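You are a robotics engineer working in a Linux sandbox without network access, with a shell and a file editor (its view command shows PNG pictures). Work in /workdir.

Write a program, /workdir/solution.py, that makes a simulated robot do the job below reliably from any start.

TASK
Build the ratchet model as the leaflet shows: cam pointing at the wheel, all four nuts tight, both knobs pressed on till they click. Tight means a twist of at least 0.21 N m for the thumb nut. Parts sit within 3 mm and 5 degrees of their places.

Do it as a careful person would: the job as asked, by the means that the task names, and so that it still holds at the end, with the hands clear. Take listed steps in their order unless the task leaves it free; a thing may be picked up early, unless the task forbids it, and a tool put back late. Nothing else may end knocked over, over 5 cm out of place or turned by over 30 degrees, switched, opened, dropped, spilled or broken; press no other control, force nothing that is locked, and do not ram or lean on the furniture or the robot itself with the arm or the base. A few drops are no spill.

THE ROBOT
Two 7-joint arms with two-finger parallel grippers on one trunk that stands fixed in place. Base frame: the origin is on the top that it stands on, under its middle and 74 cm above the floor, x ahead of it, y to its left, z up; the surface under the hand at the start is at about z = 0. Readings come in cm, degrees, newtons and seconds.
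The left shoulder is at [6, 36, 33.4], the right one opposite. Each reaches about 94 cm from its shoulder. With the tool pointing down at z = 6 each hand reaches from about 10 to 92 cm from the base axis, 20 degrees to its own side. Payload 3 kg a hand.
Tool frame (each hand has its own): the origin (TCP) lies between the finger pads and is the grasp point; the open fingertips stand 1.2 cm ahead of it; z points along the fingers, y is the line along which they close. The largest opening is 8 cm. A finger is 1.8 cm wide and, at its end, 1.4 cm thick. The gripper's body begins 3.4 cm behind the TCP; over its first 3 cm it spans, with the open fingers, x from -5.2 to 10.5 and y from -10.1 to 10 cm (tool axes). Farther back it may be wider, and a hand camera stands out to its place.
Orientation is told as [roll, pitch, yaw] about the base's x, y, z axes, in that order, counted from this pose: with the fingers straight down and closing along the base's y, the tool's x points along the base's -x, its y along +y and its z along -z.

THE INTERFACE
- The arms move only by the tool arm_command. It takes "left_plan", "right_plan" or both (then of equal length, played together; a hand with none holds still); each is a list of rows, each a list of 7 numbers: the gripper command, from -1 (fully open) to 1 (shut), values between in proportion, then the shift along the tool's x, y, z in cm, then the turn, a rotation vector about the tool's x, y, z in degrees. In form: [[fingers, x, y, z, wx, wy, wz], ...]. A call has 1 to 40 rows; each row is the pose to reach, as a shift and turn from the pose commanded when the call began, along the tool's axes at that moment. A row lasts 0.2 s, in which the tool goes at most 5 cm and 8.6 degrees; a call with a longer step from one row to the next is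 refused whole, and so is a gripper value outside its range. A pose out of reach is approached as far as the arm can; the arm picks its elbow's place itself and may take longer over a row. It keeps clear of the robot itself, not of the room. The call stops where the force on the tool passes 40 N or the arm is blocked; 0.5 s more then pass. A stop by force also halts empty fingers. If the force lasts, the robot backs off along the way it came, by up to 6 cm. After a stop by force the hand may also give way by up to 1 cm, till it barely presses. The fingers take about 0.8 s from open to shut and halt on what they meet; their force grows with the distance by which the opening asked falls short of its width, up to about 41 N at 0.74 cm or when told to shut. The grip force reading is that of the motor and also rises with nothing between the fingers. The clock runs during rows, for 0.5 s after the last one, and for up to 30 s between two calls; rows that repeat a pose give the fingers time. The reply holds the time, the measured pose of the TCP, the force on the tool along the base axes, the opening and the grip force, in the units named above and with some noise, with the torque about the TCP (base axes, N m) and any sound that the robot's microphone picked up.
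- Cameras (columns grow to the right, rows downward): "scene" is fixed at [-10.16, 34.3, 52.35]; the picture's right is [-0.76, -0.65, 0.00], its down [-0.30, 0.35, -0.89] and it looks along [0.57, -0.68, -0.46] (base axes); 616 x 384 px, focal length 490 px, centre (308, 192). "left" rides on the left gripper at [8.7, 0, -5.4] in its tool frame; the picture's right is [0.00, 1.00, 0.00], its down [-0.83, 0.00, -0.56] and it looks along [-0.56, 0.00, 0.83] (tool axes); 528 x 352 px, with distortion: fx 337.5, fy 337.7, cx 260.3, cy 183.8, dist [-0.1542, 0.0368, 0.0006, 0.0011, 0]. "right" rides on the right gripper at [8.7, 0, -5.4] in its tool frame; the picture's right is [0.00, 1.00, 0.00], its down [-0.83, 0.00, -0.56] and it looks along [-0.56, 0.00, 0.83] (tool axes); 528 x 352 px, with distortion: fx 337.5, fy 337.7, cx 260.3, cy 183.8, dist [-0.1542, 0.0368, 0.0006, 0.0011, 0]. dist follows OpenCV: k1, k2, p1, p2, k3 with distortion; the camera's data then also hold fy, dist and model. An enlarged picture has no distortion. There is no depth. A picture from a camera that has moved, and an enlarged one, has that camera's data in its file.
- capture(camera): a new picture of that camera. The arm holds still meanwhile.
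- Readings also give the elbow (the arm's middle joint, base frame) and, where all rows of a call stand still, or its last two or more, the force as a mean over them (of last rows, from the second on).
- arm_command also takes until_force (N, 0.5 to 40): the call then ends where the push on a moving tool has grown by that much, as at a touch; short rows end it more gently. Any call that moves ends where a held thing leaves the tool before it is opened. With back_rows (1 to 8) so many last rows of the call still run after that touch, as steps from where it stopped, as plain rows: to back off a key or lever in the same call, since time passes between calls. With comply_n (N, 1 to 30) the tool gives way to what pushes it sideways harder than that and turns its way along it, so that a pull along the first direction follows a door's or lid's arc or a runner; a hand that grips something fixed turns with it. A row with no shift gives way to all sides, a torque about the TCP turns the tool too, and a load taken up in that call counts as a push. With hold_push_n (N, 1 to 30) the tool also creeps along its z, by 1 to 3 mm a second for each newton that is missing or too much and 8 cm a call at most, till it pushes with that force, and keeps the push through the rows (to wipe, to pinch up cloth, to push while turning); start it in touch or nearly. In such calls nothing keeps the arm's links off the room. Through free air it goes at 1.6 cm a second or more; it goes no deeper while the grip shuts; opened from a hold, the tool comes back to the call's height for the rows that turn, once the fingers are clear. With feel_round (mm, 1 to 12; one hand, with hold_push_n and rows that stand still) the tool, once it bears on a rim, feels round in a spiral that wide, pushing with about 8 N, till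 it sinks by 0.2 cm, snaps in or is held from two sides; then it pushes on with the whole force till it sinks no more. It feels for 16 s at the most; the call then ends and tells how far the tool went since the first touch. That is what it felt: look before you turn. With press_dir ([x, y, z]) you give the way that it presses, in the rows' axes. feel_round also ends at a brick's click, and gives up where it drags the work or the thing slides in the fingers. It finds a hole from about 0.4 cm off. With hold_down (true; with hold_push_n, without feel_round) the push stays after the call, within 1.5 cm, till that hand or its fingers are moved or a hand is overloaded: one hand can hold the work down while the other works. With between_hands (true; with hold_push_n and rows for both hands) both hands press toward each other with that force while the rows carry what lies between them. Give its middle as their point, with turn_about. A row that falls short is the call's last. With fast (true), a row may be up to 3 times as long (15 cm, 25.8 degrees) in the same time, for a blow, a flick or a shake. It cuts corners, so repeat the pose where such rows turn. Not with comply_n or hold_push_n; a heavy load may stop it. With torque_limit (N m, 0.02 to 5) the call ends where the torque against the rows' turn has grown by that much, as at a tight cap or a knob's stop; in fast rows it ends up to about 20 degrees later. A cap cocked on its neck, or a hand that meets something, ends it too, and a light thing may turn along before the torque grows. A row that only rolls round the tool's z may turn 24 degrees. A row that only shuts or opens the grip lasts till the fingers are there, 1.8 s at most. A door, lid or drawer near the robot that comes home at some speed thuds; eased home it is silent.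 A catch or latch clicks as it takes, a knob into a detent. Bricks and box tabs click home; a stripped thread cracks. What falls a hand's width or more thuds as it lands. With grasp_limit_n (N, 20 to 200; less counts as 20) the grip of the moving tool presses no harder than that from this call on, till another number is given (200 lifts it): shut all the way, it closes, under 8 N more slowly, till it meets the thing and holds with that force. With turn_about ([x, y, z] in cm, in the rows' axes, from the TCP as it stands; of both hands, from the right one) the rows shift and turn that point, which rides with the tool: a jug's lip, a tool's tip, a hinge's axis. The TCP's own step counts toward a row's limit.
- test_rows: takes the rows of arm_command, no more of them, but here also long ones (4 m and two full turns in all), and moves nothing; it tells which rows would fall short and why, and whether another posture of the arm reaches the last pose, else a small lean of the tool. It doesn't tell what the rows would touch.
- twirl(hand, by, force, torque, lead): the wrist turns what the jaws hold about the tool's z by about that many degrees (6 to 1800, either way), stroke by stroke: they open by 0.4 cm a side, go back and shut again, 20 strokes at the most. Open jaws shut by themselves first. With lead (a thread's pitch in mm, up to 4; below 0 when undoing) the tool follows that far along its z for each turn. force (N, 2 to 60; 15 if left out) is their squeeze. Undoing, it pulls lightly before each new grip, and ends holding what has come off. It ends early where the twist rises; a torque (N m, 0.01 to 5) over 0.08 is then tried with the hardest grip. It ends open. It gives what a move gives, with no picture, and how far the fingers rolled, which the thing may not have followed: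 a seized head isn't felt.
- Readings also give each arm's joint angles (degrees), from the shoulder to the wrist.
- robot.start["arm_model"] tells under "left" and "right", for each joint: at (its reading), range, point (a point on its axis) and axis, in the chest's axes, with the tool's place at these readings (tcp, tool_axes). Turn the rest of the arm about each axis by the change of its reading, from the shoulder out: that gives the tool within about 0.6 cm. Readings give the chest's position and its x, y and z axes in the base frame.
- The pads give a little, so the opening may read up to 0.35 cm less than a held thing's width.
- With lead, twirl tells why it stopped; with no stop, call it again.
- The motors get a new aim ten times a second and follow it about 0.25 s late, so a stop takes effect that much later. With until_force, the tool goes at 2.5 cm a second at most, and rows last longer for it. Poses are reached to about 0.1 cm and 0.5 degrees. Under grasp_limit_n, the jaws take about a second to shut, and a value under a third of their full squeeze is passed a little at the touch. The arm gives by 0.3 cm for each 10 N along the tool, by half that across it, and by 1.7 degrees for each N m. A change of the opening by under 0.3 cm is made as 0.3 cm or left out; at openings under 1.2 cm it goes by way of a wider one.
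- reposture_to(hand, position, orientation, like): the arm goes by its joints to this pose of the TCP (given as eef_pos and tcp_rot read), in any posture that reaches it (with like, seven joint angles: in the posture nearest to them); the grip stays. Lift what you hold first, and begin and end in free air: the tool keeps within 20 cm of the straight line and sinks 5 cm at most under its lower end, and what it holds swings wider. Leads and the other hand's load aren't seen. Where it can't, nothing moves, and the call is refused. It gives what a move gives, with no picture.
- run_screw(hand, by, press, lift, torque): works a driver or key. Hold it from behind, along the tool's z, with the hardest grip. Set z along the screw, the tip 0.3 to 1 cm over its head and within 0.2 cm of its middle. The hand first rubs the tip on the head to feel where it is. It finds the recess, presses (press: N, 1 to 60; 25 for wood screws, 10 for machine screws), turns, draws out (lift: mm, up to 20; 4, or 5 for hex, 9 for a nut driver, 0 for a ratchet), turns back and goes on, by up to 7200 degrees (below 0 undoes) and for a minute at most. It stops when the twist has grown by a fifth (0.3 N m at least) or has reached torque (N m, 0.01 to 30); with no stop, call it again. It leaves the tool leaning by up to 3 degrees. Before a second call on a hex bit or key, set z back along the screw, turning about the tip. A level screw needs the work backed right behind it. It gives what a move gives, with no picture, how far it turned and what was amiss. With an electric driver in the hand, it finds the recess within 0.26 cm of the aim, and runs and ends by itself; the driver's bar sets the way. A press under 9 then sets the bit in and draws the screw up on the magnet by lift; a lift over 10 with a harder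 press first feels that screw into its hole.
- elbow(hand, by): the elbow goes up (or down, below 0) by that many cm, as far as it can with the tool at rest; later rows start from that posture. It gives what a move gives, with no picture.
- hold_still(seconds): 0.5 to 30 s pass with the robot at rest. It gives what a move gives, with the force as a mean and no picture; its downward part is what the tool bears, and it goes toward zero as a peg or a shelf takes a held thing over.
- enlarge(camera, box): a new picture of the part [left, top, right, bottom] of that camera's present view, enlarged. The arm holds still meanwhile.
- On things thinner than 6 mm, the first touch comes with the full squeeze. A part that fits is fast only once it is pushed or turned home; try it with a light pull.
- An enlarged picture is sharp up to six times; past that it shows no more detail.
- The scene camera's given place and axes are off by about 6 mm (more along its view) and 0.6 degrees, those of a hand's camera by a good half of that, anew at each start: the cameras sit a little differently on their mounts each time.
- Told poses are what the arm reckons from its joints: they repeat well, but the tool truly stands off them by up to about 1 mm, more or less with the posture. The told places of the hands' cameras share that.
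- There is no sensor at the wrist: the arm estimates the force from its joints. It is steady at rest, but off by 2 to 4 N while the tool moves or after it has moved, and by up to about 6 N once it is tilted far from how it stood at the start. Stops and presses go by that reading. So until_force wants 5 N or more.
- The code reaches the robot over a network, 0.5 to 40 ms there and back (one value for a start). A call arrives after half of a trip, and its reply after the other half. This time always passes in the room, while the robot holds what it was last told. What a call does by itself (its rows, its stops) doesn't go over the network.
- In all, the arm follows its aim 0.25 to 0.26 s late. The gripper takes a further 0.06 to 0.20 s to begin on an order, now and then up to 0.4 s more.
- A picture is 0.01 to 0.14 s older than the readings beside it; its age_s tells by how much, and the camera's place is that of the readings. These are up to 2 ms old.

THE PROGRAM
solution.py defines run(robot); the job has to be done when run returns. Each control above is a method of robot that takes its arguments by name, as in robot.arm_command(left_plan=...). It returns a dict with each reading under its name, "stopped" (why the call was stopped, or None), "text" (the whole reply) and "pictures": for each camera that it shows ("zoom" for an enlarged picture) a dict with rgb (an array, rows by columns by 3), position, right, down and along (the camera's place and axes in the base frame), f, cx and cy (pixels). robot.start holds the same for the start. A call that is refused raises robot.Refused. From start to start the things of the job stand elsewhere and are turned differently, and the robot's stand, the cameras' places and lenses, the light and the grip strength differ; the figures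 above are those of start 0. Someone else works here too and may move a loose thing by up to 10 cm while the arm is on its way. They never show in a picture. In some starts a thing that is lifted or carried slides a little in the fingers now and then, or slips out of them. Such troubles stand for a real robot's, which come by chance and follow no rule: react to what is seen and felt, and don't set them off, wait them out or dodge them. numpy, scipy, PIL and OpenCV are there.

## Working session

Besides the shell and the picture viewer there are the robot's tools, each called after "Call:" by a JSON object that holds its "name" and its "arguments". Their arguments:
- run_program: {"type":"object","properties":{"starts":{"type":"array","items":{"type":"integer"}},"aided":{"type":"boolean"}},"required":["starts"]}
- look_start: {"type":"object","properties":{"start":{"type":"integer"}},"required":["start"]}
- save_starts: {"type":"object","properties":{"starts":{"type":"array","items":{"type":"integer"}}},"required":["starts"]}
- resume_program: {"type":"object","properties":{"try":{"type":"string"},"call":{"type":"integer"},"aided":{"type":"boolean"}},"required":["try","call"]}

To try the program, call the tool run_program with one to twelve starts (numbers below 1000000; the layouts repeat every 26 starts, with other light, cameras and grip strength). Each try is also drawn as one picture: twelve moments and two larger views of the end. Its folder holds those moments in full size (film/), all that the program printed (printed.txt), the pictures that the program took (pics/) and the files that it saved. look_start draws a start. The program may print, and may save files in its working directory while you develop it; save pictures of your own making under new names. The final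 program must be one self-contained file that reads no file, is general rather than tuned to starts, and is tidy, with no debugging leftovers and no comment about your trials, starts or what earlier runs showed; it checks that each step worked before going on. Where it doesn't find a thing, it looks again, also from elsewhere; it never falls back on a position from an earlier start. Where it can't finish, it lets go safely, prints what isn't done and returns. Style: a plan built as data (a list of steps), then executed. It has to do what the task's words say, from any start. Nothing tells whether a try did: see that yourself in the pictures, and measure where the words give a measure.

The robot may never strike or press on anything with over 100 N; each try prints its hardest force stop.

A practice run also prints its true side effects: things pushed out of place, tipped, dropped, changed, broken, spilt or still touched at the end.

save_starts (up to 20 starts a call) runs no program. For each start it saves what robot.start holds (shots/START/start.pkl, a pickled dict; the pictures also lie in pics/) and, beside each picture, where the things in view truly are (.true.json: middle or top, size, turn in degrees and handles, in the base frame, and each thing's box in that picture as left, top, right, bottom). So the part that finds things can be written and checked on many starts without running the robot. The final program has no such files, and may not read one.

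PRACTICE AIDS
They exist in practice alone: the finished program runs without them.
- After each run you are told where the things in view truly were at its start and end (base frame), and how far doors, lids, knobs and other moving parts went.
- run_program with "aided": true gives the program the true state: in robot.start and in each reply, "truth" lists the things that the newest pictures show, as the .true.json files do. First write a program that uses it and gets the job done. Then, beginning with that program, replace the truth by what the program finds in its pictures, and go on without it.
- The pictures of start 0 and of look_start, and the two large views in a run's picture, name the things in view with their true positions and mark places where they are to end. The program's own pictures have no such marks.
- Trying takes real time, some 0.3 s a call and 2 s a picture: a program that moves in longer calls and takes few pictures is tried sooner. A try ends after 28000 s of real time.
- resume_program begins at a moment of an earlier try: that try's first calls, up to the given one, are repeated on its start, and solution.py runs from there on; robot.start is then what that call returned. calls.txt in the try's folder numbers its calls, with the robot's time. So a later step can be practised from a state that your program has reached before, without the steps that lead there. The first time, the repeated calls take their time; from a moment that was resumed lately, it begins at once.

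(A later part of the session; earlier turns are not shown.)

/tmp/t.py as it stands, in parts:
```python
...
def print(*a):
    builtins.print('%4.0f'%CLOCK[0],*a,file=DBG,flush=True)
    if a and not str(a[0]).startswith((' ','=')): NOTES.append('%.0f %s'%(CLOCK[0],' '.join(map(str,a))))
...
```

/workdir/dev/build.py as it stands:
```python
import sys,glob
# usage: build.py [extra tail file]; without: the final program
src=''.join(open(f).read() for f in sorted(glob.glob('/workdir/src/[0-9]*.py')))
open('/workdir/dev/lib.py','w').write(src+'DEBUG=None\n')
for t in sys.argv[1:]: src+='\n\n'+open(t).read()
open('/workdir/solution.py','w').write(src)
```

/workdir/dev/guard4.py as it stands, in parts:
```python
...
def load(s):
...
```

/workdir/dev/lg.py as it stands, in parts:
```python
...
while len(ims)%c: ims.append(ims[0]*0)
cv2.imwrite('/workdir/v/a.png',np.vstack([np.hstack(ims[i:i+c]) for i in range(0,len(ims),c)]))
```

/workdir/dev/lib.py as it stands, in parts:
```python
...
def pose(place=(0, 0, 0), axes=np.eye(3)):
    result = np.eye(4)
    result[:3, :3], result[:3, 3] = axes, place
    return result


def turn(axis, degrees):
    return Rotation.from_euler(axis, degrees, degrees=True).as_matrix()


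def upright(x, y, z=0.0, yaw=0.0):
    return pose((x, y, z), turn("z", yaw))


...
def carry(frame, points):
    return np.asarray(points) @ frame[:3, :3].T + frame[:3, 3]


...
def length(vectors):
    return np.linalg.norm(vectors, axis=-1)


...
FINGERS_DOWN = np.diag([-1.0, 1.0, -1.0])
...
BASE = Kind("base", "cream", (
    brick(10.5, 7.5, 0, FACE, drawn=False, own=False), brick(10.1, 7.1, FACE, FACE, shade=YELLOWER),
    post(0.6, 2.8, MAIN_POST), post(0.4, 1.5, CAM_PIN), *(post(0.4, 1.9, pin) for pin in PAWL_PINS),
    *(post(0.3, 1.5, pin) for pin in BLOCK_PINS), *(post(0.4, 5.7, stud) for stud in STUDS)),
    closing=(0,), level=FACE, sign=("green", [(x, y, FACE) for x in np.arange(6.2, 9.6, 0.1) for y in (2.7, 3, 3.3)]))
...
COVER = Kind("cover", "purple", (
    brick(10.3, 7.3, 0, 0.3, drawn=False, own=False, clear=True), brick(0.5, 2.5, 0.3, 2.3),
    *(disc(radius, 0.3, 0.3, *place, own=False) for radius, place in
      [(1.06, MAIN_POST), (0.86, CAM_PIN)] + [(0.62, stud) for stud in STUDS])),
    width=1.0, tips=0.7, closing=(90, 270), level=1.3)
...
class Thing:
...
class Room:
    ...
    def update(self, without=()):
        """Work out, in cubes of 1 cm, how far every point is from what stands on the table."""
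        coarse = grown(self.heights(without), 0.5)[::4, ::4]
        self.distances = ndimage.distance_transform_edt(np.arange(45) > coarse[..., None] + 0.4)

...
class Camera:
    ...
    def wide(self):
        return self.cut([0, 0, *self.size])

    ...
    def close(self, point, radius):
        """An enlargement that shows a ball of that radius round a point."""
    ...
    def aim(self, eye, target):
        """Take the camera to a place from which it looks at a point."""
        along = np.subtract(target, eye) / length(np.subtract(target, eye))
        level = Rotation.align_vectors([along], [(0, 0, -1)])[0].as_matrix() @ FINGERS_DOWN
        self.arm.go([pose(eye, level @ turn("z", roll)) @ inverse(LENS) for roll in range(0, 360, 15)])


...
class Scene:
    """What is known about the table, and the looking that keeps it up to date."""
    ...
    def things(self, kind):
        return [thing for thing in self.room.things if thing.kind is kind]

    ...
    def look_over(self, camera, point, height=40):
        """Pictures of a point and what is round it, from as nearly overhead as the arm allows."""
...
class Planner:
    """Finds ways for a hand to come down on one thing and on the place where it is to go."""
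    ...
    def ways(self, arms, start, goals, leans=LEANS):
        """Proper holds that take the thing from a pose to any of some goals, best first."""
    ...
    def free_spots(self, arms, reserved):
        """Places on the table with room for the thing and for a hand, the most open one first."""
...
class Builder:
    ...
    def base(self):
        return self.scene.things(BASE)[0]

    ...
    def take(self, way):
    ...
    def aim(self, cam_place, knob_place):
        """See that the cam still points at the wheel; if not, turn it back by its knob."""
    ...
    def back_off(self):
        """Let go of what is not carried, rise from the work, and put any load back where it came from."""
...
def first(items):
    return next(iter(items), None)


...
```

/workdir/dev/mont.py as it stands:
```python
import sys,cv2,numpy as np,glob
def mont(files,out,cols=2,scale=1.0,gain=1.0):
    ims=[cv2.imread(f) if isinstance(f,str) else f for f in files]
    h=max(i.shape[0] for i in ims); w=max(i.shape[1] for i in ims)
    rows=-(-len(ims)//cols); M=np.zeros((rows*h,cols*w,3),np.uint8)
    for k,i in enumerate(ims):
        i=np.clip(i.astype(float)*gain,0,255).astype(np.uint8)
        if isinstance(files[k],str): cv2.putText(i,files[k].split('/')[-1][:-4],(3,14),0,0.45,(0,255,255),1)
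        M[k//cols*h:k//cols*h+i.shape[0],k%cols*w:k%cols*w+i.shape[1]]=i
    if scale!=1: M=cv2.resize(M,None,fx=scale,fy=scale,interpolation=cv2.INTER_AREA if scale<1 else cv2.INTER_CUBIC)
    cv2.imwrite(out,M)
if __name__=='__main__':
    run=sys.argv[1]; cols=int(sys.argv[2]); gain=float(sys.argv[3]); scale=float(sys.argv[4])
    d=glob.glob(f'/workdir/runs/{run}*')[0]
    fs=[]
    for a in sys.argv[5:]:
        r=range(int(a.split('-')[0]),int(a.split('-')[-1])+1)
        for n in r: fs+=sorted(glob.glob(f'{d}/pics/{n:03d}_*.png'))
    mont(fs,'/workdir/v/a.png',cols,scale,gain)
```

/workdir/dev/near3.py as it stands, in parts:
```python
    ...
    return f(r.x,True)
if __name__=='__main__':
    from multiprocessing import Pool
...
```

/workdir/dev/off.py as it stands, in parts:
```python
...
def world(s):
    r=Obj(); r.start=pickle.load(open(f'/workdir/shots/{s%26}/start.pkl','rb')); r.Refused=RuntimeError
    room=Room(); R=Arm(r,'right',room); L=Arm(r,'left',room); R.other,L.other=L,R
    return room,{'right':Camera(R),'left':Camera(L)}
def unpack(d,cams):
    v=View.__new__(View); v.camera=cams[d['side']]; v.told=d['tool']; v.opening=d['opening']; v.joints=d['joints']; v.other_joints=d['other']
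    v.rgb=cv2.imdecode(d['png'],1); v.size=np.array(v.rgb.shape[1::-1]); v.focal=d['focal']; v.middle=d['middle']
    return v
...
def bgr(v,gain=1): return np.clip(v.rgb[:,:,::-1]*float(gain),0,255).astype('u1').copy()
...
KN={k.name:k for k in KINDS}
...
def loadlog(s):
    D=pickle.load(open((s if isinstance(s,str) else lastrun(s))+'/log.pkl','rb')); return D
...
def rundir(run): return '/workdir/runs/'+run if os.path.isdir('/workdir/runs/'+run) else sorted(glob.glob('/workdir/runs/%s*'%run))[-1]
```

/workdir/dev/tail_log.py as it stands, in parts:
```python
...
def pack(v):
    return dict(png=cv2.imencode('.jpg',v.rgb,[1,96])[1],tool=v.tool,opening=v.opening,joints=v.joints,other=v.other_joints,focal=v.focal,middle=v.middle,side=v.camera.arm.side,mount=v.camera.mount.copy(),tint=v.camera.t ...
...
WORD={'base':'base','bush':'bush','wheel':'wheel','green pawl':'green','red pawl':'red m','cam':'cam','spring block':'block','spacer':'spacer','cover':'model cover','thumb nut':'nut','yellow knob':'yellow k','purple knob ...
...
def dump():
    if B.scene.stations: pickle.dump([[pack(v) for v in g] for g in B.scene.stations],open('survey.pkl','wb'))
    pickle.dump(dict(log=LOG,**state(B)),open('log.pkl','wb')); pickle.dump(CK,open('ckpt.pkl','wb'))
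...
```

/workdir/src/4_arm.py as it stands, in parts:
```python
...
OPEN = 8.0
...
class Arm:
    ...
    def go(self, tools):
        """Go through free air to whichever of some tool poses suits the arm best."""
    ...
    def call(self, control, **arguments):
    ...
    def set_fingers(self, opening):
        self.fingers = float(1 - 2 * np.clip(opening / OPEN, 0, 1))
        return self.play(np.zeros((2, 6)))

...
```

```bash
cd /workdir/runs; for s in 0 2 3 5 13; do echo "== $s"; grep -B7 "slipped" 056_start$s/dbg.txt | cut -c1-150 | uniq; done; echo; grep -B5 "bush is not" 056_start1/dbg.txt | cut -c1-150
```

```text
== 0
 143 put the bush on the main post: the right hand fell short
 151    63 findbase base [ 33.46 -42.33   0.06 -88.81] d [-0.01 -0.19  0.01 -0.02] 1.00/0.33 T [33.4, -42.2, 3.7] -89.0 t0
 151   take bush right lean -12 lift [ 8.   -0.09  7.  ] cost 119/22 ROUGH
 175    64 hover bush [ 19.92 -37.3    0.01  -0.92] d [ 0.05  0.02  0.   -0.28] 1.00/1.00 T [19.8, -37.3, 0.5] -49.0 t0
 182    width 2.46 40.9
 184    STOP stopped in row 6 (right hand): the held thing left the tool; the commanded pose is now the measured one
 184 put the bush on the main post: the bush slipped out of the fingers
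== 2
 256    40 hover bush [ 23.96 -62.44  -0.    67.91] d [-0.02  0.   -0.   -6.94] 0.99/1.00 T [23.9, -62.4, 0.5] 103.0 t0
 261    41 grasp bush [ 23.94 -62.47  -0.01  78.57] d [-0.01 -0.03 -0.01  3.72] 0.91/1.00 T [23.9, -62.4, 0.5] 103.0 t0
 264    width 2.46 38.6
 275    42 hold bush [ 29.77 -32.98  10.39  74.76] d [-0.06 -0.04 -0.11 -0.01] 0.71/0.72 T [29.8, -32.9, 10.8] 104.0 t1
 275    43 base base [ 30.73 -29.45   0.03  74.62] d [-0.1  -0.16 -0.02 -0.07] 1.00/0.74 T [30.7, -29.5, 3.7] 75.0 t0
 279    STOP stopped in row 3 (right hand): the held thing left the tool; the commanded pose is now the measured one
 279 put the bush on the main post: the bush slipped out of the fingers
== 3
 520    81 identify red pawl [30.38  1.57 -0.   25.28] d [-0.05  0.33 -0.    5.28] 0.93/0.75 T [28.6, 0.6, 1.1] 26.0 t0
 520   take red pawl right lean 0 lift [ 0.   0.  10.5] cost 20/30 
 525    82 hover red pawl [30.51  1.55 -0.01 25.11] d [ 0.14 -0.02 -0.01 -0.17] 0.99/1.00 T [28.6, 0.6, 1.1] 26.0 t0
 530    83 grasp red pawl [30.45  1.53 -0.08 25.81] d [-0.07 -0.02 -0.07  0.71] 0.98/0.71 T [28.6, 0.6, 1.1] 26.0 t0
 534    width 1.91 45.2
 542    STOP stopped (right hand): the held thing left the tool; the commanded pose is now the measured one
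 542 put the red pawl on its pin: the red pawl slipped out of the fingers
== 5
 162    42 hold bush [ 27.21 -13.17  10.57  29.53] d [ 0.07  0.34  0.08 -0.03] 0.75/0.77 T [27.1, -13.7, 11.1] 178.0 t0
 162    43 base base [  23.33  -14.27   -0.1  -165.22] d [-0.11  0.21 -0.1  -0.09] 1.00/0.55 T [23.2, -14.4, 3.7] -165.0 t0
 165    44 hold bush [ 27.1  -12.87   5.04  29.84] d [0.07 0.44 0.07 0.01] 0.74/0.87 T [26.9, -13.9, 5.4] 179.0 t0
 165    45 base base [  23.33  -14.28   -0.1  -165.23] d [ 0.   -0.01 -0.01 -0.01] 0.99/0.56 T [23.2, -14.4, 3.7] -165.0 t0
 167    down 2.89 [-3.3  2.3  0.5]
 169    STOP stopped in row 4 (right hand): the force on the tool passed its limit at 40 N (the readings are from after the
 169 put the bush on the main post: the bush slipped out of the fingers
== 13
 419    width 3.56 30.0
 434   take spacer right lean 0 lift [ 0.   0.  10.5] cost 13/21 
 440    123 hover spacer [ 49.78 -29.38   0.02 -39.13] d [ -0.15  -0.16   0.02 -28.62] 0.89/0.91 T [49.7, -29.4, 1.9] -15.0 t0
 445    124 grasp spacer [ 49.76 -29.37   0.01  -9.57] d [-0.02  0.01 -0.    0.95] 0.96/0.81 T [49.7, -29.4, 1.9] -15.0 t0
 448    width 1.73 31.4
 457    STOP stopped (right hand): the held thing left the tool; the commanded pose is now the measured one
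 457 make room for the spacers: the spacer slipped out of the fingers

 209    base turned -0.0 more than thought
 211 == step 2 put the bush on the main post
 211   take bush right lean 0 lift [ 0.   0.  10.5] cost 28/42 
 226    61 hover bush [ 17.07  -7.33  -0.   -12.46] d [-0.13 -0.13 -0.   -6.65] 0.96/1.00 T [17.1, -7.4, 0.5] 21.0 t0
 231    62 grasp bush [16.92 -7.53 -0.   -5.82] d [-0.15 -0.2   0.    0.  ] 0.00/0.00 T [24.4, -11.4, 0.5] 26.0 t0
 231 put the bush on the main post: the bush is not where it was
```

```bash
cd /workdir/dev; export OMP_NUM_THREADS=1 OPENBLAS_NUM_THREADS=1; cat > _a.py <<'E'
from off import *
L=loadlog(rundir('056_start13'))['log']
print(L[-1]['truth'][:2])
for r in ('056_start13','056_start2','056_start5','056_start3'):
    seen=set()
    for l in loadlog(rundir(r))['log']:
        for t in l['truth']:
            if t.get('tilt',0)>20 and t['centre'][2]<4 and t['name'] not in seen: seen.add(t['name']); print(r,t)
E
python3 _a.py
```

```text
[{'name': 'ratchet model base', 'centre': [34.0, -39.1, 3.7], 'size': [21.0, 15.0, 7.3], 'yaw': 11.0, 'tilt': 0, 'foot_top_z': [0.0, 7.3]}, {'name': 'wide bronze bush', 'centre': [30.2, -39.8, 2.1], 'size': [2.6, 2.6, 1.0], 'yaw': 58.0, 'tilt': 0, 'foot_top_z': [1.6, 2.6]}]
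056_start13 {'name': 'cover spacer', 'centre': [26.6, -21.5, 0.9], 'size': [1.8, 1.8, 3.8], 'yaw': 79.0, 'tilt': 90, 'foot_top_z': [0.0, 1.9]}
056_start2 {'name': 'wide bronze bush', 'centre': [27.6, -30.4, 2.1], 'size': [2.6, 2.6, 1.0], 'yaw': -54.0, 'tilt': 180, 'foot_top_z': [1.6, 2.6]}
056_start5 {'name': 'wide bronze bush', 'centre': [27.5, -15.6, 2.9], 'size': [2.6, 2.6, 1.0], 'yaw': 170.0, 'tilt': 90, 'foot_top_z': [1.4, 4.4]}
```

```bash
cd /workdir/dev; export OMP_NUM_THREADS=1 OPENBLAS_NUM_THREADS=1; cat > tail_d.py <<'E'
_run=run
def run(robot):
    global LAST
    s=int(os.getcwd().split('start')[-1]); LAST={12:2,1:9,2:2,13:7,4:16,7:2,8:2,9:9}[s]; _run(robot); rng=np.random.default_rng(s); OUT=[]; arm=B.arms[0]; cam=arm.camera; done=[]
    todo=[t for t in B.room.things if t.seat is None and t.kind not in (BASE,COVER)]; rng.shuffle(todo)
    for t in todo:
        try:
            arm.failed=[]; pl=Planner(B.room,t); spot=first(pl.free_spots([arm],False)); way=first(pl.ways([arm],t.frame,[upright(*spot,a) for a in range(0,360,60)],(0,12,-12,24)))
            if not way: continue
            B.take(way); over=rng.random()<.55; p=carry(B.base.frame,(rng.uniform(-7,7),rng.uniform(-5,5),0)) if over else spot+np.r_[rng.uniform(-4,4,2),0]
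            tilt=rng.choice([5,25,50]); B.room.update([t]); arm.go([upright(p[0],p[1],14+3*(tilt>30),a)@pose(axes=turn('y',tilt)@FINGERS_DOWN) for a in range(0,360,30)])
            arm.load=None; B.room.things.remove(t); arm.set_fingers(OPEN); arm.call('hold_still',seconds=2); B.room.update()
            o=dict(kind=t.kind.name,over=over,point=p,things=[(x.kind.name,x.frame,x.seat) for x in B.room.things if x not in done],walls=B.room.walls,fixtures=B.room.fixtures,level=B.room.level)
            G=B.scene.look_over(cam,p); o['quarters']=[pack(v) for v in G]; cam.wide(); T=TRUTH[0]
            c=[x for x in T if WORD[t.kind.name] in x['name'] and all(length(np.array(x['centre'][:2])-carry(k.frame,k.kind.middle)[:2])>1 for k in B.room.things if k.kind is t.kind)]
            o['truth']=c[0] if c else None; o['all']=T; OUT.append(o); builtins.print(t.kind.name[:8],'B' if over else 'T',tilt,'->',c and (c[0]['centre'][2],c[0]['tilt'],round(length(np.array(c[0]['centre'][:2])-p[:2]))),end=' | ')
            if not c: continue
            m=np.array(c[0]['centre'])+np.r_[rng.normal(0,.4,2),0]; o['aim']=m; views=[cam.close(m,t.kind.extent+2.5)]; a0=rng.uniform(0,360)
            stand=Thing(t.kind,upright(*m[:2],max(0,m[2]-1.5))); done.append(stand); B.room.things.append(stand); B.room.update()
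            for a in a0+np.array([0,180,90,270,45,225]):
                with suppress(Trouble):
                    cam.aim(m+turn('z',a)@(12,0,22),m); views.append(cam.close(m,t.kind.extent+2.5))
                if len(views)==3: break
            o['views']=[pack(v) for v in views]; o['truth2']=[x for x in TRUTH[0] if x['name']==c[0]['name']]
        except Trouble as e:
            builtins.print('(',e,')',end='')
            with suppress(Trouble): B.back_off()
        pickle.dump(OUT,open('drops.pkl','wb'))
E
python3 build.py tail_log.py tail_d.py
```

```text
(no output)
```

Call:
{"name": "run_program", "arguments": {"starts": [12,1,2,13,4,7,8,9], "aided": true}}

```text
start 12: the program ran to its end; ended at 724 s after 613 calls; force stops 0; side effects: none; picture: runs/060_start12/film.png
truly, at the start (base frame, cm): ratchet model base middle [29.7, -31.0, 3.7], turned -98.0 degrees; wide bronze bush middle [8.0, -16.8, 0.5], turned -163.0 degrees; toothed ratchet wheel middle [26.2, -3.1, 2.5], turned 8.0 degrees; green model pawl middle [47.7, -54.5, 1.1], turned -1.0 degrees; red model pawl middle [25.7, -63.6, 1.1], turned -94.0 degrees; yellow selector cam middle [28.5, 5.6, 2.9], turned -55.0 degrees; black spring block middle [22.0, -54.1, 1.1], turned -157.0 degrees; black spring block middle [41.1, -56.7, 1.1], turned -80.0 degrees; cover spacer middle [36.7, -48.1, 1.9], turned 165.0 degrees; cover spacer middle [33.3, -64.3, 1.9], turned 163.0 degrees; cover spacer middle [27.5, -49.2, 1.9], turned 4.0 degrees; cover spacer middle [52.8, -62.2, 1.9], turned -163.0 degrees; clear model cover middle [42.8, -4.6, 1.2], turned -89.0 degrees; thumb nut middle [42.5, -47.7, 0.8], turned -98.0 degrees; thumb nut middle [36.2, -54.4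, 0.8], turned 152.0 degrees; thumb nut middle [27.3, -53.8, 0.8], turned -113.0 degrees
truly, at the end (base frame, cm): ratchet model base middle [35.0, -32.7, 3.7], turned -81.0 degrees; black spring block middle [34.2, -40.8, 2.7], turned 134.0 degrees; black spring block middle [41.7, -58.9, 1.1], turned -83.0 degrees; thumb nut middle [43.6, -54.8, 0.8], turned -85.0 degrees; model leaflet middle [62.4, -32.0, 13.3], turned -90.0 degrees
138 DONE | 138 real 114s
spacer B 25 -> (2.5, 90, 5) | ( the cam stands otherwise than was thought )thumb nu B 50 -> (1.4, 90, 25) | thumb nu T 50 -> (0.8, 0, 1) | wheel T 50 -> (2.5, 0, 23) | thumb nu B 5 -> [] | spacer B 25 -> (0.9, 90, 21) | thumb nu B 50 -> (0.8, 0, 22) | red pawl T 50 -> (1.1, 0, 5) | spacer B 50 -> (1.6, 64, 7) | green pa T 50 -> (0.8, 90, 3) | spring b B 25 -> (2.7, 90, 3) | purple k B 25 -> [] | spacer B 50 -> (3.5, 0, 10) | yellow k B 25 -> [] | bush B 25 -> (2.1, 180, 3) | ( the spring block stands otherwise than was thought )

start 1: the program ran to its end; ended at 687 s after 614 calls; force stops 0; side effects: rm nut0 on the floor; picture: runs/060_start1/film.png
truly, at the start (base frame, cm): ratchet model base middle [26.9, -39.1, 3.7], turned -13.0 degrees; wide bronze bush middle [17.1, -7.4, 0.5], turned 21.0 degrees; toothed ratchet wheel middle [20.2, -21.3, 2.5], turned -66.0 degrees; green model pawl middle [40.4, -70.6, 1.1], turned -73.0 degrees; red model pawl middle [26.5, -59.3, 1.1], turned 6.0 degrees; yellow selector cam middle [24.7, -5.3, 2.9], turned -147.0 degrees; black spring block middle [29.8, -71.7, 1.1], turned 155.0 degrees; cover spacer middle [44.9, -60.1, 1.9], turned -53.0 degrees; cover spacer middle [38.7, -80.4, 1.9], turned -79.0 degrees; cover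 spacer middle [40.7, -59.5, 1.9], turned -35.0 degrees; cover spacer middle [45.9, -77.0, 1.9], turned 61.0 degrees; clear model cover middle [39.6, -12.6, 1.2], turned -71.0 degrees; thumb nut middle [41.6, -53.2, 0.8], turned -100.0 degrees; thumb nut middle [34.9, -55.8, 0.8], turned 79.0 degrees; thumb nut middle [34.8, -63.5, 0.8], turned -102.0 degrees; thumb nut middle [24.6, -70.9, 0.8], turned -88.0 degrees
truly, at the end (base frame, cm): ratchet model base middle [31.2, -40.1, 3.7], turned -25.0 degrees; toothed ratchet wheel middle [27.8, -38.5, 5.1], turned -96.0 degrees; green model pawl middle [34.9, -38.5, 2.7], turned -26.0 degrees; red model pawl middle [32.3, -44.0, 2.7], turned -25.0 degrees; black spring block middle [35.0, -36.5, 2.7], turned -25.0 degrees; black spring block middle [30.8, -45.2, 2.7], turned 154.0 degrees; cover spacer middle [27.0, -40.7, 5.7], turned -40.0 degrees; cover spacer middle [38.7, -80.4, 1.9], turned -79.0 degrees; cover spacer middle [37.6, -42.9, 2.5], turned 68.0 degrees; cover spacer middle [13.9, -7.1, 0.9], turned -83.0 degrees; clear model cover middle [39.6, -12.6, 1.2], turned -71.0 degrees; thumb nut middle [23.7, -19.2, 0.8], turned 114.0 degrees; thumb nut middle [30.5, -40.5, 4.6], turned -58.0 degrees; thumb nut middle [28.0, -19.3, 0.8], turned -10.0 degrees; big purple knob middle [26.5, -52.5, 2.0], turned 69.0 degrees; small yellow knob middle [19.5, -10.7, 1.3], turned -96.0 degrees
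407 DONE | 407 real 265s
spacer T 5 -> (0.9, 90, 15) | thumb nu T 5 -> [] | spacer B 25 -> (5.7, 0, 2) | yellow k T 5 -> [] | purple k B 5 -> [] | thumb nu B 50 -> (-72.6, 90, 141) | thumb nu B 25 -> (-72.6, 90, 156) | spacer B 5 -> (2.5, 90, 2) | thumb nu T 50 -> (0.8, 0, 8) |

start 2: the program ran to its end; ended at 833 s after 683 calls; force stops 0; side effects: none; picture: runs/060_start2/film.png
truly, at the start (base frame, cm): ratchet model base middle [22.5, -36.0, 3.7], turned 83.0 degrees; wide bronze bush middle [27.8, -18.7, 0.5], turned 30.0 degrees; toothed ratchet wheel middle [16.4, -11.6, 2.5], turned 52.0 degrees; green model pawl middle [56.8, -65.0, 1.1], turned 47.0 degrees; red model pawl middle [36.5, -45.9, 1.1], turned -133.0 degrees; yellow selector cam middle [25.9, -6.3, 2.9], turned 65.0 degrees; black spring block middle [44.9, -43.7, 1.1], turned 135.0 degrees; cover spacer middle [45.3, -70.4, 1.9], turned 12.0 degrees; cover spacer middle [29.4, -58.3, 1.9], turned -65.0 degrees; cover spacer middle [65.3, -63.2, 1.9], turned 17.0 degrees; clear model cover middle [42.3, -5.2, 1.2], turned -96.0 degrees; thumb nut middle [38.3, -33.2, 0.8], turned 87.0 degrees; thumb nut middle [39.0, -53.5, 0.8], turned -110.0 degrees; thumb nut middle [34.6, -61.7, 0.8], turned -4.0 degrees; big purple knob middle [35.9, -26.8, 1.6], turned 83.0 degrees; small yellow knob middle [47.7, -32.6, 1.1], turned 116.0 degrees
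truly, at the end (base frame, cm): ratchet model base middle [30.6, -29.4, 3.7], turned 74.0 degrees; wide bronze bush middle [23.0, -34.2, 2.1], turned -117.0 degrees; toothed ratchet wheel middle [35.4, -34.5, 4.1], turned 155.0 degrees; green model pawl middle [29.7, -38.2, 2.7], turned -36.0 degrees; red model pawl middle [26.5, -47.7, 1.1], turned 51.0 degrees; yellow selector cam middle [24.0, -29.4, 2.7], turned 93.0 degrees; black spring block middle [33.3, -1.9, 1.3], turned 141.0 degrees; black spring block middle [34.5, -43.0, 1.1], turned 145.0 degrees; cover spacer middle [39.8, -43.9, 1.9], turned 59.0 degrees; cover spacer middle [28.3, -21.4, 2.5], turned -3.0 degrees; cover spacer middle [18.6, -50.0, 0.9], turned 28.0 degrees; clear model cover middle [42.3, -5.2, 1.2], turned -96.0 degrees; thumb nut middle [30.3, -25.4, 3.0], turned 100.0 degrees; thumb nut middle [32.0, -21.3, 2.4], turned 31.0 degrees; thumb nut middle [22.9, -31.0, 2.4], turned -145.0 degrees; thumb nut middle [23.5, -19.8, 0.8], turned 138.0 degrees
117 make room for the works: the bush slipped out of the fingers | 224 DONE | 224 real 166s
thumb nu B 25 -> (2.4, 180, 6) | spacer T 5 -> (0.9, 90, 3) | thumb nu B 25 -> (3.0, 90, 3) | spacer B 25 -> (2.5, 90, 3) | yellow k T 50 -> [] | spacer T 25 -> (1.9, 0, 4) | green pa B 25 -> (2.7, 0, 3) | spring b T 50 -> (1.1, 0, 19) | bush B 25 -> (2.1, 0, 6) | cam B 25 -> (2.7, 90, 7) | spring b T 25 -> (1.3, 104, 5) | thumb nu T 25 -> [] | purple k T 50 -> (1.6, 180, 5) | thumb nu B 5 -> (2.4, 0, 2) | wheel B 5 -> (4.1, 0, 4) | red pawl T 25 -> (1.1, 180, 3) |

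start 13: the program ran to its end; ended at 1298 s after 1663 calls; force stops 0; side effects: none; picture: runs/060_start13/film.png
truly, at the start (base frame, cm): ratchet model base middle [30.9, -40.0, 3.7], turned 22.0 degrees; wide bronze bush middle [28.3, -4.7, 0.5], turned 44.0 degrees; toothed ratchet wheel middle [27.3, -17.7, 2.5], turned -106.0 degrees; green model pawl middle [14.0, -63.4, 1.1], turned -28.0 degrees; red model pawl middle [15.5, -75.2, 1.1], turned -95.0 degrees; yellow selector cam middle [14.4, -16.3, 2.9], turned -24.0 degrees; black spring block middle [53.0, -72.8, 1.1], turned 136.0 degrees; black spring block middle [12.2, -51.6, 1.1], turned 54.0 degrees; cover spacer middle [49.7, -29.4, 1.9], turned -15.0 degrees; cover spacer middle [39.2, -61.5, 1.9], turned -103.0 degrees; cover spacer middle [26.5, -59.1, 1.9], turned 79.0 degrees; cover spacer middle [41.5, -57.6, 1.9], turned -109.0 degrees; clear model cover middle [42.1, -13.0, 1.2], turned -86.0 degrees; thumb nut middle [31.6, -55.8, 0.8], turned 96.0 degrees; thumb nut middle [44.9, -61.9, 0.8], turned -173.0 degrees; thumb nut middle [31.3, -63.6, 0.8], turned -70.0 degrees
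truly, at the end (base frame, cm): ratchet model base middle [30.9, -40.0, 3.7], turned 22.0 degrees; wide bronze bush middle [37.0, -8.6, 1.0], turned 41.0 degrees; toothed ratchet wheel middle [25.5, -36.5, 4.1], turned -115.0 degrees; green model pawl middle [29.5, -26.0, 1.1], turned -46.0 degrees; red model pawl middle [22.1, -69.9, 1.1], turned 32.0 degrees; yellow selector cam middle [22.5, -27.3, 1.1], turned -27.0 degrees; black spring block middle [17.6, -52.5, 1.1], turned 42.0 degrees; cover spacer middle [36.5, -37.4, 2.5], turned -87.0 degrees; cover spacer middle [29.2, -47.9, 2.5], turned 169.0 degrees; cover spacer middle [26.2, -59.3, 0.9], turned 122.0 degrees; cover spacer middle [34.9, -33.7, 3.5], turned -37.0 degrees; clear model cover middle [42.2, -13.0, 1.2], turned -86.0 degrees; thumb nut middle [41.4, -9.3, 1.5], turned -62.0 degrees; thumb nut middle [37.4, -18.2, 1.3], turned -7.0 degrees; thumb nut middle [31.0, -22.3, 0.8], turned 6.0 degrees; thumb nut middle [36.7, -42.4, 3.0], turned 63.0 degrees
92 put the bush on the main post: the bush slipped out of the fingers | 266 put the bush on the main post: no bush was found | 351 put the bush on the main post: no bush was found | 436 put the bush on the main post: no bush was found | 517 put the bush on the main post: no bush was found | 601 put the bush on the main post: no bush was found | 686 put the bush on the main post: no bush was found | 774 put the bush on the main post: no bush was found | 774 GAVE UP 2 | 774 real 708s
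thumb nu B 25 -> [] | red pawl T 25 -> (1.1, 0, 1) | yellow k T 25 -> [] | ( the spring block slipped out of the fingers )wheel B 50 -> (4.1, 0, 5) | green pa T 5 -> (1.1, 180, 4) | thumb nu T 5 -> (1.5, 74, 13) | thumb nu T 50 -> (1.3, 180, 4) | thumb nu T 5 -> (0.8, 0, 1) | spacer B 5 -> (3.5, 0, 0) | purple k B 25 -> [] | spacer B 5 -> (2.5, 90, 3) | cam T 25 -> (1.1, 90, 12) | ( the spring block is not where it was )( the spacer slipped out of the fingers )spacer B 50 -> (2.5, 90, 1) |

start 4: the program ran to its end; ended at 752 s after 634 calls; force stops 0; side effects: none; picture: runs/060_start4/film.png
truly, at the start (base frame, cm): ratchet model base middle [32.5, -52.0, 3.7], turned -90.0 degrees; wide bronze bush middle [20.2, -50.5, 0.5], turned -37.0 degrees; toothed ratchet wheel middle [26.4, -29.3, 2.5], turned -162.0 degrees; green model pawl middle [14.0, -56.1, 1.1], turned -18.0 degrees; red model pawl middle [17.2, -67.0, 1.1], turned -139.0 degrees; yellow selector cam middle [24.9, -17.5, 2.9], turned 125.0 degrees; black spring block middle [30.6, -78.5, 1.1], turned 15.0 degrees; black spring block middle [16.1, -74.2, 1.1], turned -32.0 degrees; cover spacer middle [36.7, -65.3, 1.9], turned -30.0 degrees; cover spacer middle [17.3, -80.8, 1.9], turned -102.0 degrees; cover spacer middle [46.3, -65.7, 1.9], turned -147.0 degrees; cover spacer middle [25.3, -69.6, 1.9], turned -145.0 degrees; clear model cover middle [42.0, -23.5, 1.2], turned -89.0 degrees; thumb nut middle [39.6, -70.8, 0.8], turned -134.0 degrees; thumb nut middle [52.4, -76.5, 0.8], turned -79.0 degrees; thumb nut middle [46.6, -70.8, 0.8], turned 132.0 degrees
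truly, at the end (base frame, cm): ratchet model base middle [34.4, -51.4, 3.7], turned -96.0 degrees; toothed ratchet wheel middle [34.8, -47.7, 5.1], turned -134.0 degrees; green model pawl middle [37.1, -54.4, 2.7], turned -97.0 degrees; red model pawl middle [31.1, -53.7, 2.7], turned -95.0 degrees; yellow selector cam middle [34.1, -53.8, 4.5], turned -95.0 degrees; black spring block middle [39.0, -53.8, 2.7], turned -96.0 degrees; black spring block middle [29.4, -52.7, 2.7], turned 84.0 degrees; cover spacer middle [39.4, -61.0, 3.5], turned -23.0 degrees; cover spacer middle [41.4, -43.2, 3.5], turned 177.0 degrees; cover spacer middle [29.4, -41.8, 3.5], turned -155.0 degrees; cover spacer middle [27.5, -59.7, 3.5], turned 163.0 degrees; clear model cover middle [34.3, -51.4, 6.6], turned -96.0 degrees; thumb nut middle [51.0, -22.8, 0.8], turned -91.0 degrees; thumb nut middle [19.3, -12.3, 0.8], turned 65.0 degrees; thumb nut middle [33.5, -56.3, 6.7], turned 111.0 degrees; big purple knob middle [45.6, -14.1, 1.6], turned 168.0 degrees
559 DONE | 559 real 377s
purple k T 5 -> [] | thumb nu B 25 -> (6.7, 0, 1) | thumb nu T 50 -> (0.8, 180, 16) | thumb nu T 5 -> (0.8, 0, 13) | thumb nu T 5 -> [] |

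start 7: the program ran to its end; ended at 644 s after 568 calls; force stops 0; side effects: none; picture: runs/060_start7/film.png
truly, at the start (base frame, cm): ratchet model base middle [30.5, -10.0, 3.7], turned -91.0 degrees; wide bronze bush middle [20.0, -26.0, 0.5], turned 1.0 degrees; toothed ratchet wheel middle [18.9, 9.6, 2.5], turned -116.0 degrees; green model pawl middle [32.1, -34.5, 1.1], turned -17.0 degrees; red model pawl middle [49.4, -37.2, 1.1], turned -95.0 degrees; yellow selector cam middle [27.6, 26.4, 2.9], turned -44.0 degrees; black spring block middle [17.6, -3.6, 1.1], turned -136.0 degrees; black spring block middle [11.6, -15.3, 1.1], turned 71.0 degrees; cover spacer middle [39.8, -40.1, 1.9], turned -46.0 degrees; cover spacer middle [42.2, -20.1, 1.9], turned -131.0 degrees; cover spacer middle [43.3, -9.1, 1.9], turned -157.0 degrees; cover spacer middle [26.8, -25.6, 1.9], turned -16.0 degrees; clear model cover middle [43.0, 14.5, 1.2], turned -94.0 degrees; thumb nut middle [43.9, -30.0, 0.8], turned -27.0 degrees; thumb nut middle [24.8, -34.6, 0.8], turned -146.0 degrees; thumb nut middle [36.3, -27.6, 0.8], turned 66.0 degrees
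truly, at the end (base frame, cm): ratchet model base middle [30.5, -10.0, 3.7], turned -91.0 degrees; wide bronze bush middle [29.5, -8.4, 2.1], turned 84.0 degrees; toothed ratchet wheel middle [31.8, -30.2, 2.5], turned -156.0 degrees; green model pawl middle [21.2, -11.7, 1.8], turned -37.0 degrees; red model pawl middle [18.5, -13.6, 0.9], turned 121.0 degrees; yellow selector cam middle [27.6, 26.4, 2.9], turned -44.0 degrees; black spring block middle [26.0, -41.2, 1.1], turned 151.0 degrees; black spring block middle [26.3, -16.8, 2.7], turned 95.0 degrees; cover spacer middle [38.7, -26.9, 0.9], turned 35.0 degrees; cover spacer middle [26.6, -38.3, 0.9], turned -115.0 degrees; cover spacer middle [34.1, 3.9, 0.9], turned -95.0 degrees; cover spacer middle [35.9, -6.3, 2.5], turned -66.0 degrees; clear model cover middle [43.0, 14.5, 1.2], turned -94.0 degrees; thumb nut middle [25.9, -5.8, 2.4], turned -151.0 degrees; thumb nut middle [26.7, -20.1, 3.0], turned 61.0 degrees; thumb nut middle [28.9, -24.9, 0.8], turned -104.0 degrees
68 DONE | 68 real 72s
bush B 25 -> (2.1, 180, 2) | spring b T 25 -> (1.1, 0, 18) | thumb nu B 50 -> (3.0, 90, 10) | spacer B 50 -> (0.9, 90, 10) | red pawl B 25 -> (0.9, 90, 7) | spacer T 5 -> (0.9, 90, 14) | green pa B 25 -> (1.8, 96, 5) | thumb nu B 25 -> (0.8, 0, 8) | thumb nu B 5 -> [] | spring b B 25 -> (2.7, 0, 1) | wheel T 25 -> (2.5, 0, 1) | yellow k B 50 -> [] | purple k B 25 -> [] | thumb nu B 25 -> (2.4, 180, 4) | spacer B 5 -> (0.9, 90, 31) | spacer T 5 -> (0.9, 90, 12) |

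start 8: the program ran to its end; ended at 623 s after 533 calls; force stops 0; side effects: rm nut2 was dropped, not set down; rm nut1 was dropped, not set down; rm nut0 was dropped, not set down; rm nut3 was dropped, not set down; picture: runs/060_start8/film.png
truly, at the start (base frame, cm): ratchet model base middle [32.9, -9.8, 3.7], turned -86.0 degrees; toothed ratchet wheel middle [26.4, 10.9, 2.5], turned 77.0 degrees; green model pawl middle [19.6, -1.1, 1.1], turned -166.0 degrees; red model pawl middle [29.0, -36.9, 1.1], turned 89.0 degrees; black spring block middle [19.0, -23.0, 1.1], turned -9.0 degrees; black spring block middle [21.6, -37.4, 1.1], turned -100.0 degrees; cover spacer middle [58.9, -42.5, 1.9], turned 153.0 degrees; cover spacer middle [48.0, -43.5, 1.9], turned -60.0 degrees; cover spacer middle [56.8, -48.5, 1.9], turned 101.0 degrees; cover spacer middle [36.9, -26.0, 1.9], turned -52.0 degrees; clear model cover middle [41.2, 14.5, 1.2], turned -94.0 degrees; thumb nut middle [46.6, -17.4, 0.8], turned -130.0 degrees; thumb nut middle [30.4, -26.5, 0.8], turned 165.0 degrees; thumb nut middle [34.6, -35.9, 0.8], turned -41.0 degrees; thumb nut middle [35.6, -48.6, 0.8], turned -152.0 degrees; big purple knob middle [45.9, -8.9, 1.6], turned -52.0 degrees
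truly, at the end (base frame, cm): ratchet model base middle [32.9, -9.8, 3.7], turned -86.0 degrees; wide bronze bush middle [29.4, -11.2, 2.9], turned -1.0 degrees; toothed ratchet wheel middle [28.2, -7.1, 5.4], turned -118.0 degrees; red model pawl middle [28.4, -30.1, 1.1], turned 77.0 degrees; yellow selector cam middle [17.7, -22.5, 1.1], turned 58.0 degrees; black spring block middle [36.4, -11.7, 2.6], turned 71.0 degrees; black spring block middle [18.5, -36.1, 1.1], turned -151.0 degrees; cover spacer middle [28.7, -15.1, 2.5], turned -175.0 degrees; cover spacer middle [38.6, -31.9, 0.9], turned -83.0 degrees; cover spacer middle [45.8, -13.2, 0.9], turned -123.0 degrees; cover spacer middle [33.6, -9.0, 2.5], turned 27.0 degrees; clear model cover middle [41.2, 14.5, 1.2], turned -94.0 degrees; thumb nut middle [32.6, -52.6, 0.8], turned -34.0 degrees; thumb nut middle [33.5, -32.8, 0.8], turned 155.0 degrees; thumb nut middle [28.6, -34.4, 0.8], turned -91.0 degrees; big purple knob middle [18.3, -41.2, 2.0], turned 25.0 degrees
73 DONE | 73 real 76s
green pa B 25 -> (2.7, 180, 5) | thumb nu T 5 -> (0.8, 180, 4) | ( the red pawl stands otherwise than was thought )wheel B 25 -> (5.5, 21, 3) | spacer T 25 -> (0.9, 90, 3) | bush B 5 -> (2.9, 90, 7) | spring b B 5 -> (2.7, 90, 4) | spacer B 25 -> (3.1, 70, 0) | yellow k B 25 -> [] | cam B 50 -> (1.1, 90, 19) | thumb nu T 25 -> (0.8, 180, 15) | thumb nu B 50 -> (1.4, 90, 10) | thumb nu T 5 -> [] | spacer B 50 -> (0.9, 90, 8) | spacer B 25 -> (2.5, 90, 2) | purple k T 25 -> [] |

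start 9: the program ran to its end; ended at 1285 s after 1494 calls; force stops 0; side effects: rm nut1 on the floor; picture: runs/060_start9/film.png
truly, at the start (base frame, cm): ratchet model base middle [27.1, -20.8, 3.7], turned 173.0 degrees; wide bronze bush middle [13.6, 5.0, 0.5], turned -83.0 degrees; toothed ratchet wheel middle [6.9, -10.5, 2.5], turned 9.0 degrees; green model pawl middle [26.0, -35.0, 1.1], turned 83.0 degrees; red model pawl middle [28.0, -47.9, 1.1], turned -117.0 degrees; yellow selector cam middle [22.6, 5.2, 2.9], turned 34.0 degrees; black spring block middle [43.3, -47.7, 1.1], turned 134.0 degrees; cover spacer middle [41.1, -55.2, 1.9], turned 2.0 degrees; cover spacer middle [52.6, -60.1, 1.9], turned 110.0 degrees; cover spacer middle [42.1, -40.3, 1.9], turned 157.0 degrees; clear model cover middle [39.5, 4.9, 1.2], turned -100.0 degrees; thumb nut middle [31.1, -35.0, 0.8], turned -24.0 degrees; thumb nut middle [40.7, -35.3, 0.8], turned 171.0 degrees; thumb nut middle [37.3, -41.8, 0.8], turned 113.0 degrees; thumb nut middle [37.6, -49.2, 0.8], turned 31.0 degrees; big purple knob middle [47.9, -12.4, 1.6], turned -96.0 degrees
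truly, at the end (base frame, cm): ratchet model base middle [28.3, -15.4, 3.7], turned 148.0 degrees; toothed ratchet wheel middle [31.6, -17.5, 5.1], turned -12.0 degrees; green model pawl middle [24.5, -16.6, 2.7], turned 146.0 degrees; red model pawl middle [27.7, -11.5, 2.7], turned 149.0 degrees; yellow selector cam middle [30.0, -2.5, 1.3], turned 171.0 degrees; black spring block middle [16.1, -43.3, 1.1], turned -70.0 degrees; cover spacer middle [20.6, -25.0, 0.9], turned -30.0 degrees; cover spacer middle [34.9, -34.9, 0.9], turned 32.0 degrees; clear model cover middle [39.5, 4.9, 1.2], turned -100.0 degrees; thumb nut middle [28.3, -38.8, 0.8], turned 113.0 degrees; thumb nut middle [23.7, -44.1, 0.8], turned 129.0 degrees; thumb nut middle [14.2, -36.3, 1.4], turned -95.0 degrees; big purple knob middle [43.6, -16.8, 1.6], turned -94.0 degrees; small yellow knob middle [30.0, -20.2, 4.9], turned -169.0 degrees; model leaflet middle [62.4, -22.0, 13.3], turned -90.0 degrees; display sign middle [35.0, 23.0, 6.0], turned 0.0 degrees
 pawl on its pin: the right arm was stopped on its way | 265 put the green pawl on its pin: this hold does not bring the green pawl to its place | 321 put the green pawl on its pin: this hold does not bring the green pawl to its place | 464 put the cam between the pawls, pointing at the wheel: the cam slipped out of the fingers | 590 put the cam between the pawls, pointing at the wheel: no cam was found | 654 put the cam between the pawls, pointing at the wheel: no cam was found | 718 put the cam between the pawls, pointing at the wheel: no cam was found | 782 put the cam between the pawls, pointing at the wheel: no cam was found | 848 put the cam between the pawls, pointing at the wheel: no cam was found | 914 put the cam between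 the pawls, pointing at the wheel: no cam was found | 983 put the cam between the pawls, pointing at the wheel: no cam was found | 983 GAVE UP 6 | 983 real 674s
thumb nu T 50 -> (0.8, 0, 1) | spring b T 25 -> (1.1, 90, 3) | spacer B 5 -> (0.9, 90, 8) | spacer T 50 -> (0.9, 90, 6) | thumb nu T 25 -> [] | thumb nu T 5 -> (0.8, 180, 10) | ( reposture_to was refused: it found no way there; nothing moved )thumb nu B 50 -> (-72.6, 90, 187) | yellow k B 5 -> [] | ( the purple knob is not between the fingers )
```

```bash
cd /workdir/dev; export OMP_NUM_THREADS=1 OPENBLAS_NUM_THREADS=1; cat > drops.py <<'E'
from off import *
def alldrops():
    O=[]
    for f in sorted(glob.glob('/workdir/runs/06*/drops.pkl')):
        for i,o in enumerate(pickle.load(open(f,'rb'))): o['s']=int(f.split('start')[-1].split('/')[0]); o['id']='%d.%d'%(o['s'],i); O.append(o)
    return O
def scene_of(o):
    room,cams=world(o['s']); room.things=[Thing(KN[n],f,1.,seat) for n,f,seat in o['things']]; room.walls=o['walls']; room.fixtures=o['fixtures']
    Q=[unpack(d,cams) for d in o['quarters']]; V=[unpack(d,cams) for d in o.get('views',[])]; c=cams['right']; c.mount=o['quarters'][0]['mount'].copy(); c.tint=o['quarters'][0]['tint']
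    return Scene(room),Q,V
def grid_of(ims,c,size=(264,176)):
    ims=[cv2.resize(i,size,interpolation=cv2.INTER_AREA) for i in ims]
    while len(ims)%c: ims.append(ims[0]*0)
    cv2.imwrite('/workdir/v/a.png',np.vstack([np.hstack(ims[i:i+c]) for i in range(0,len(ims),c)]))
if __name__=='__main__':
    O=alldrops(); print(len(O),sum('views' in o for o in O)); ims=[]
    P=[o for o in O if 'views' in o and o['kind']=='spacer' and o['truth']['tilt']>20][:6]+[o for o in O if 'views' in o and o['kind']=='purple knob']+[o for o in O if 'views' in o and o['kind']=='thumb nut' and o['truth']['tilt']>20][:3]
    for o in P:
        sc,Q,V=scene_of(o)
        for v in V[:2]: im=bgr(v,1.2); cv2.putText(im,o['id'],(3,24),0,.9,(0,255,255),2); ims.append(im)
    grid_of(ims,4,(300,200))
E
python3 drops.py
```

```text
95 76
```

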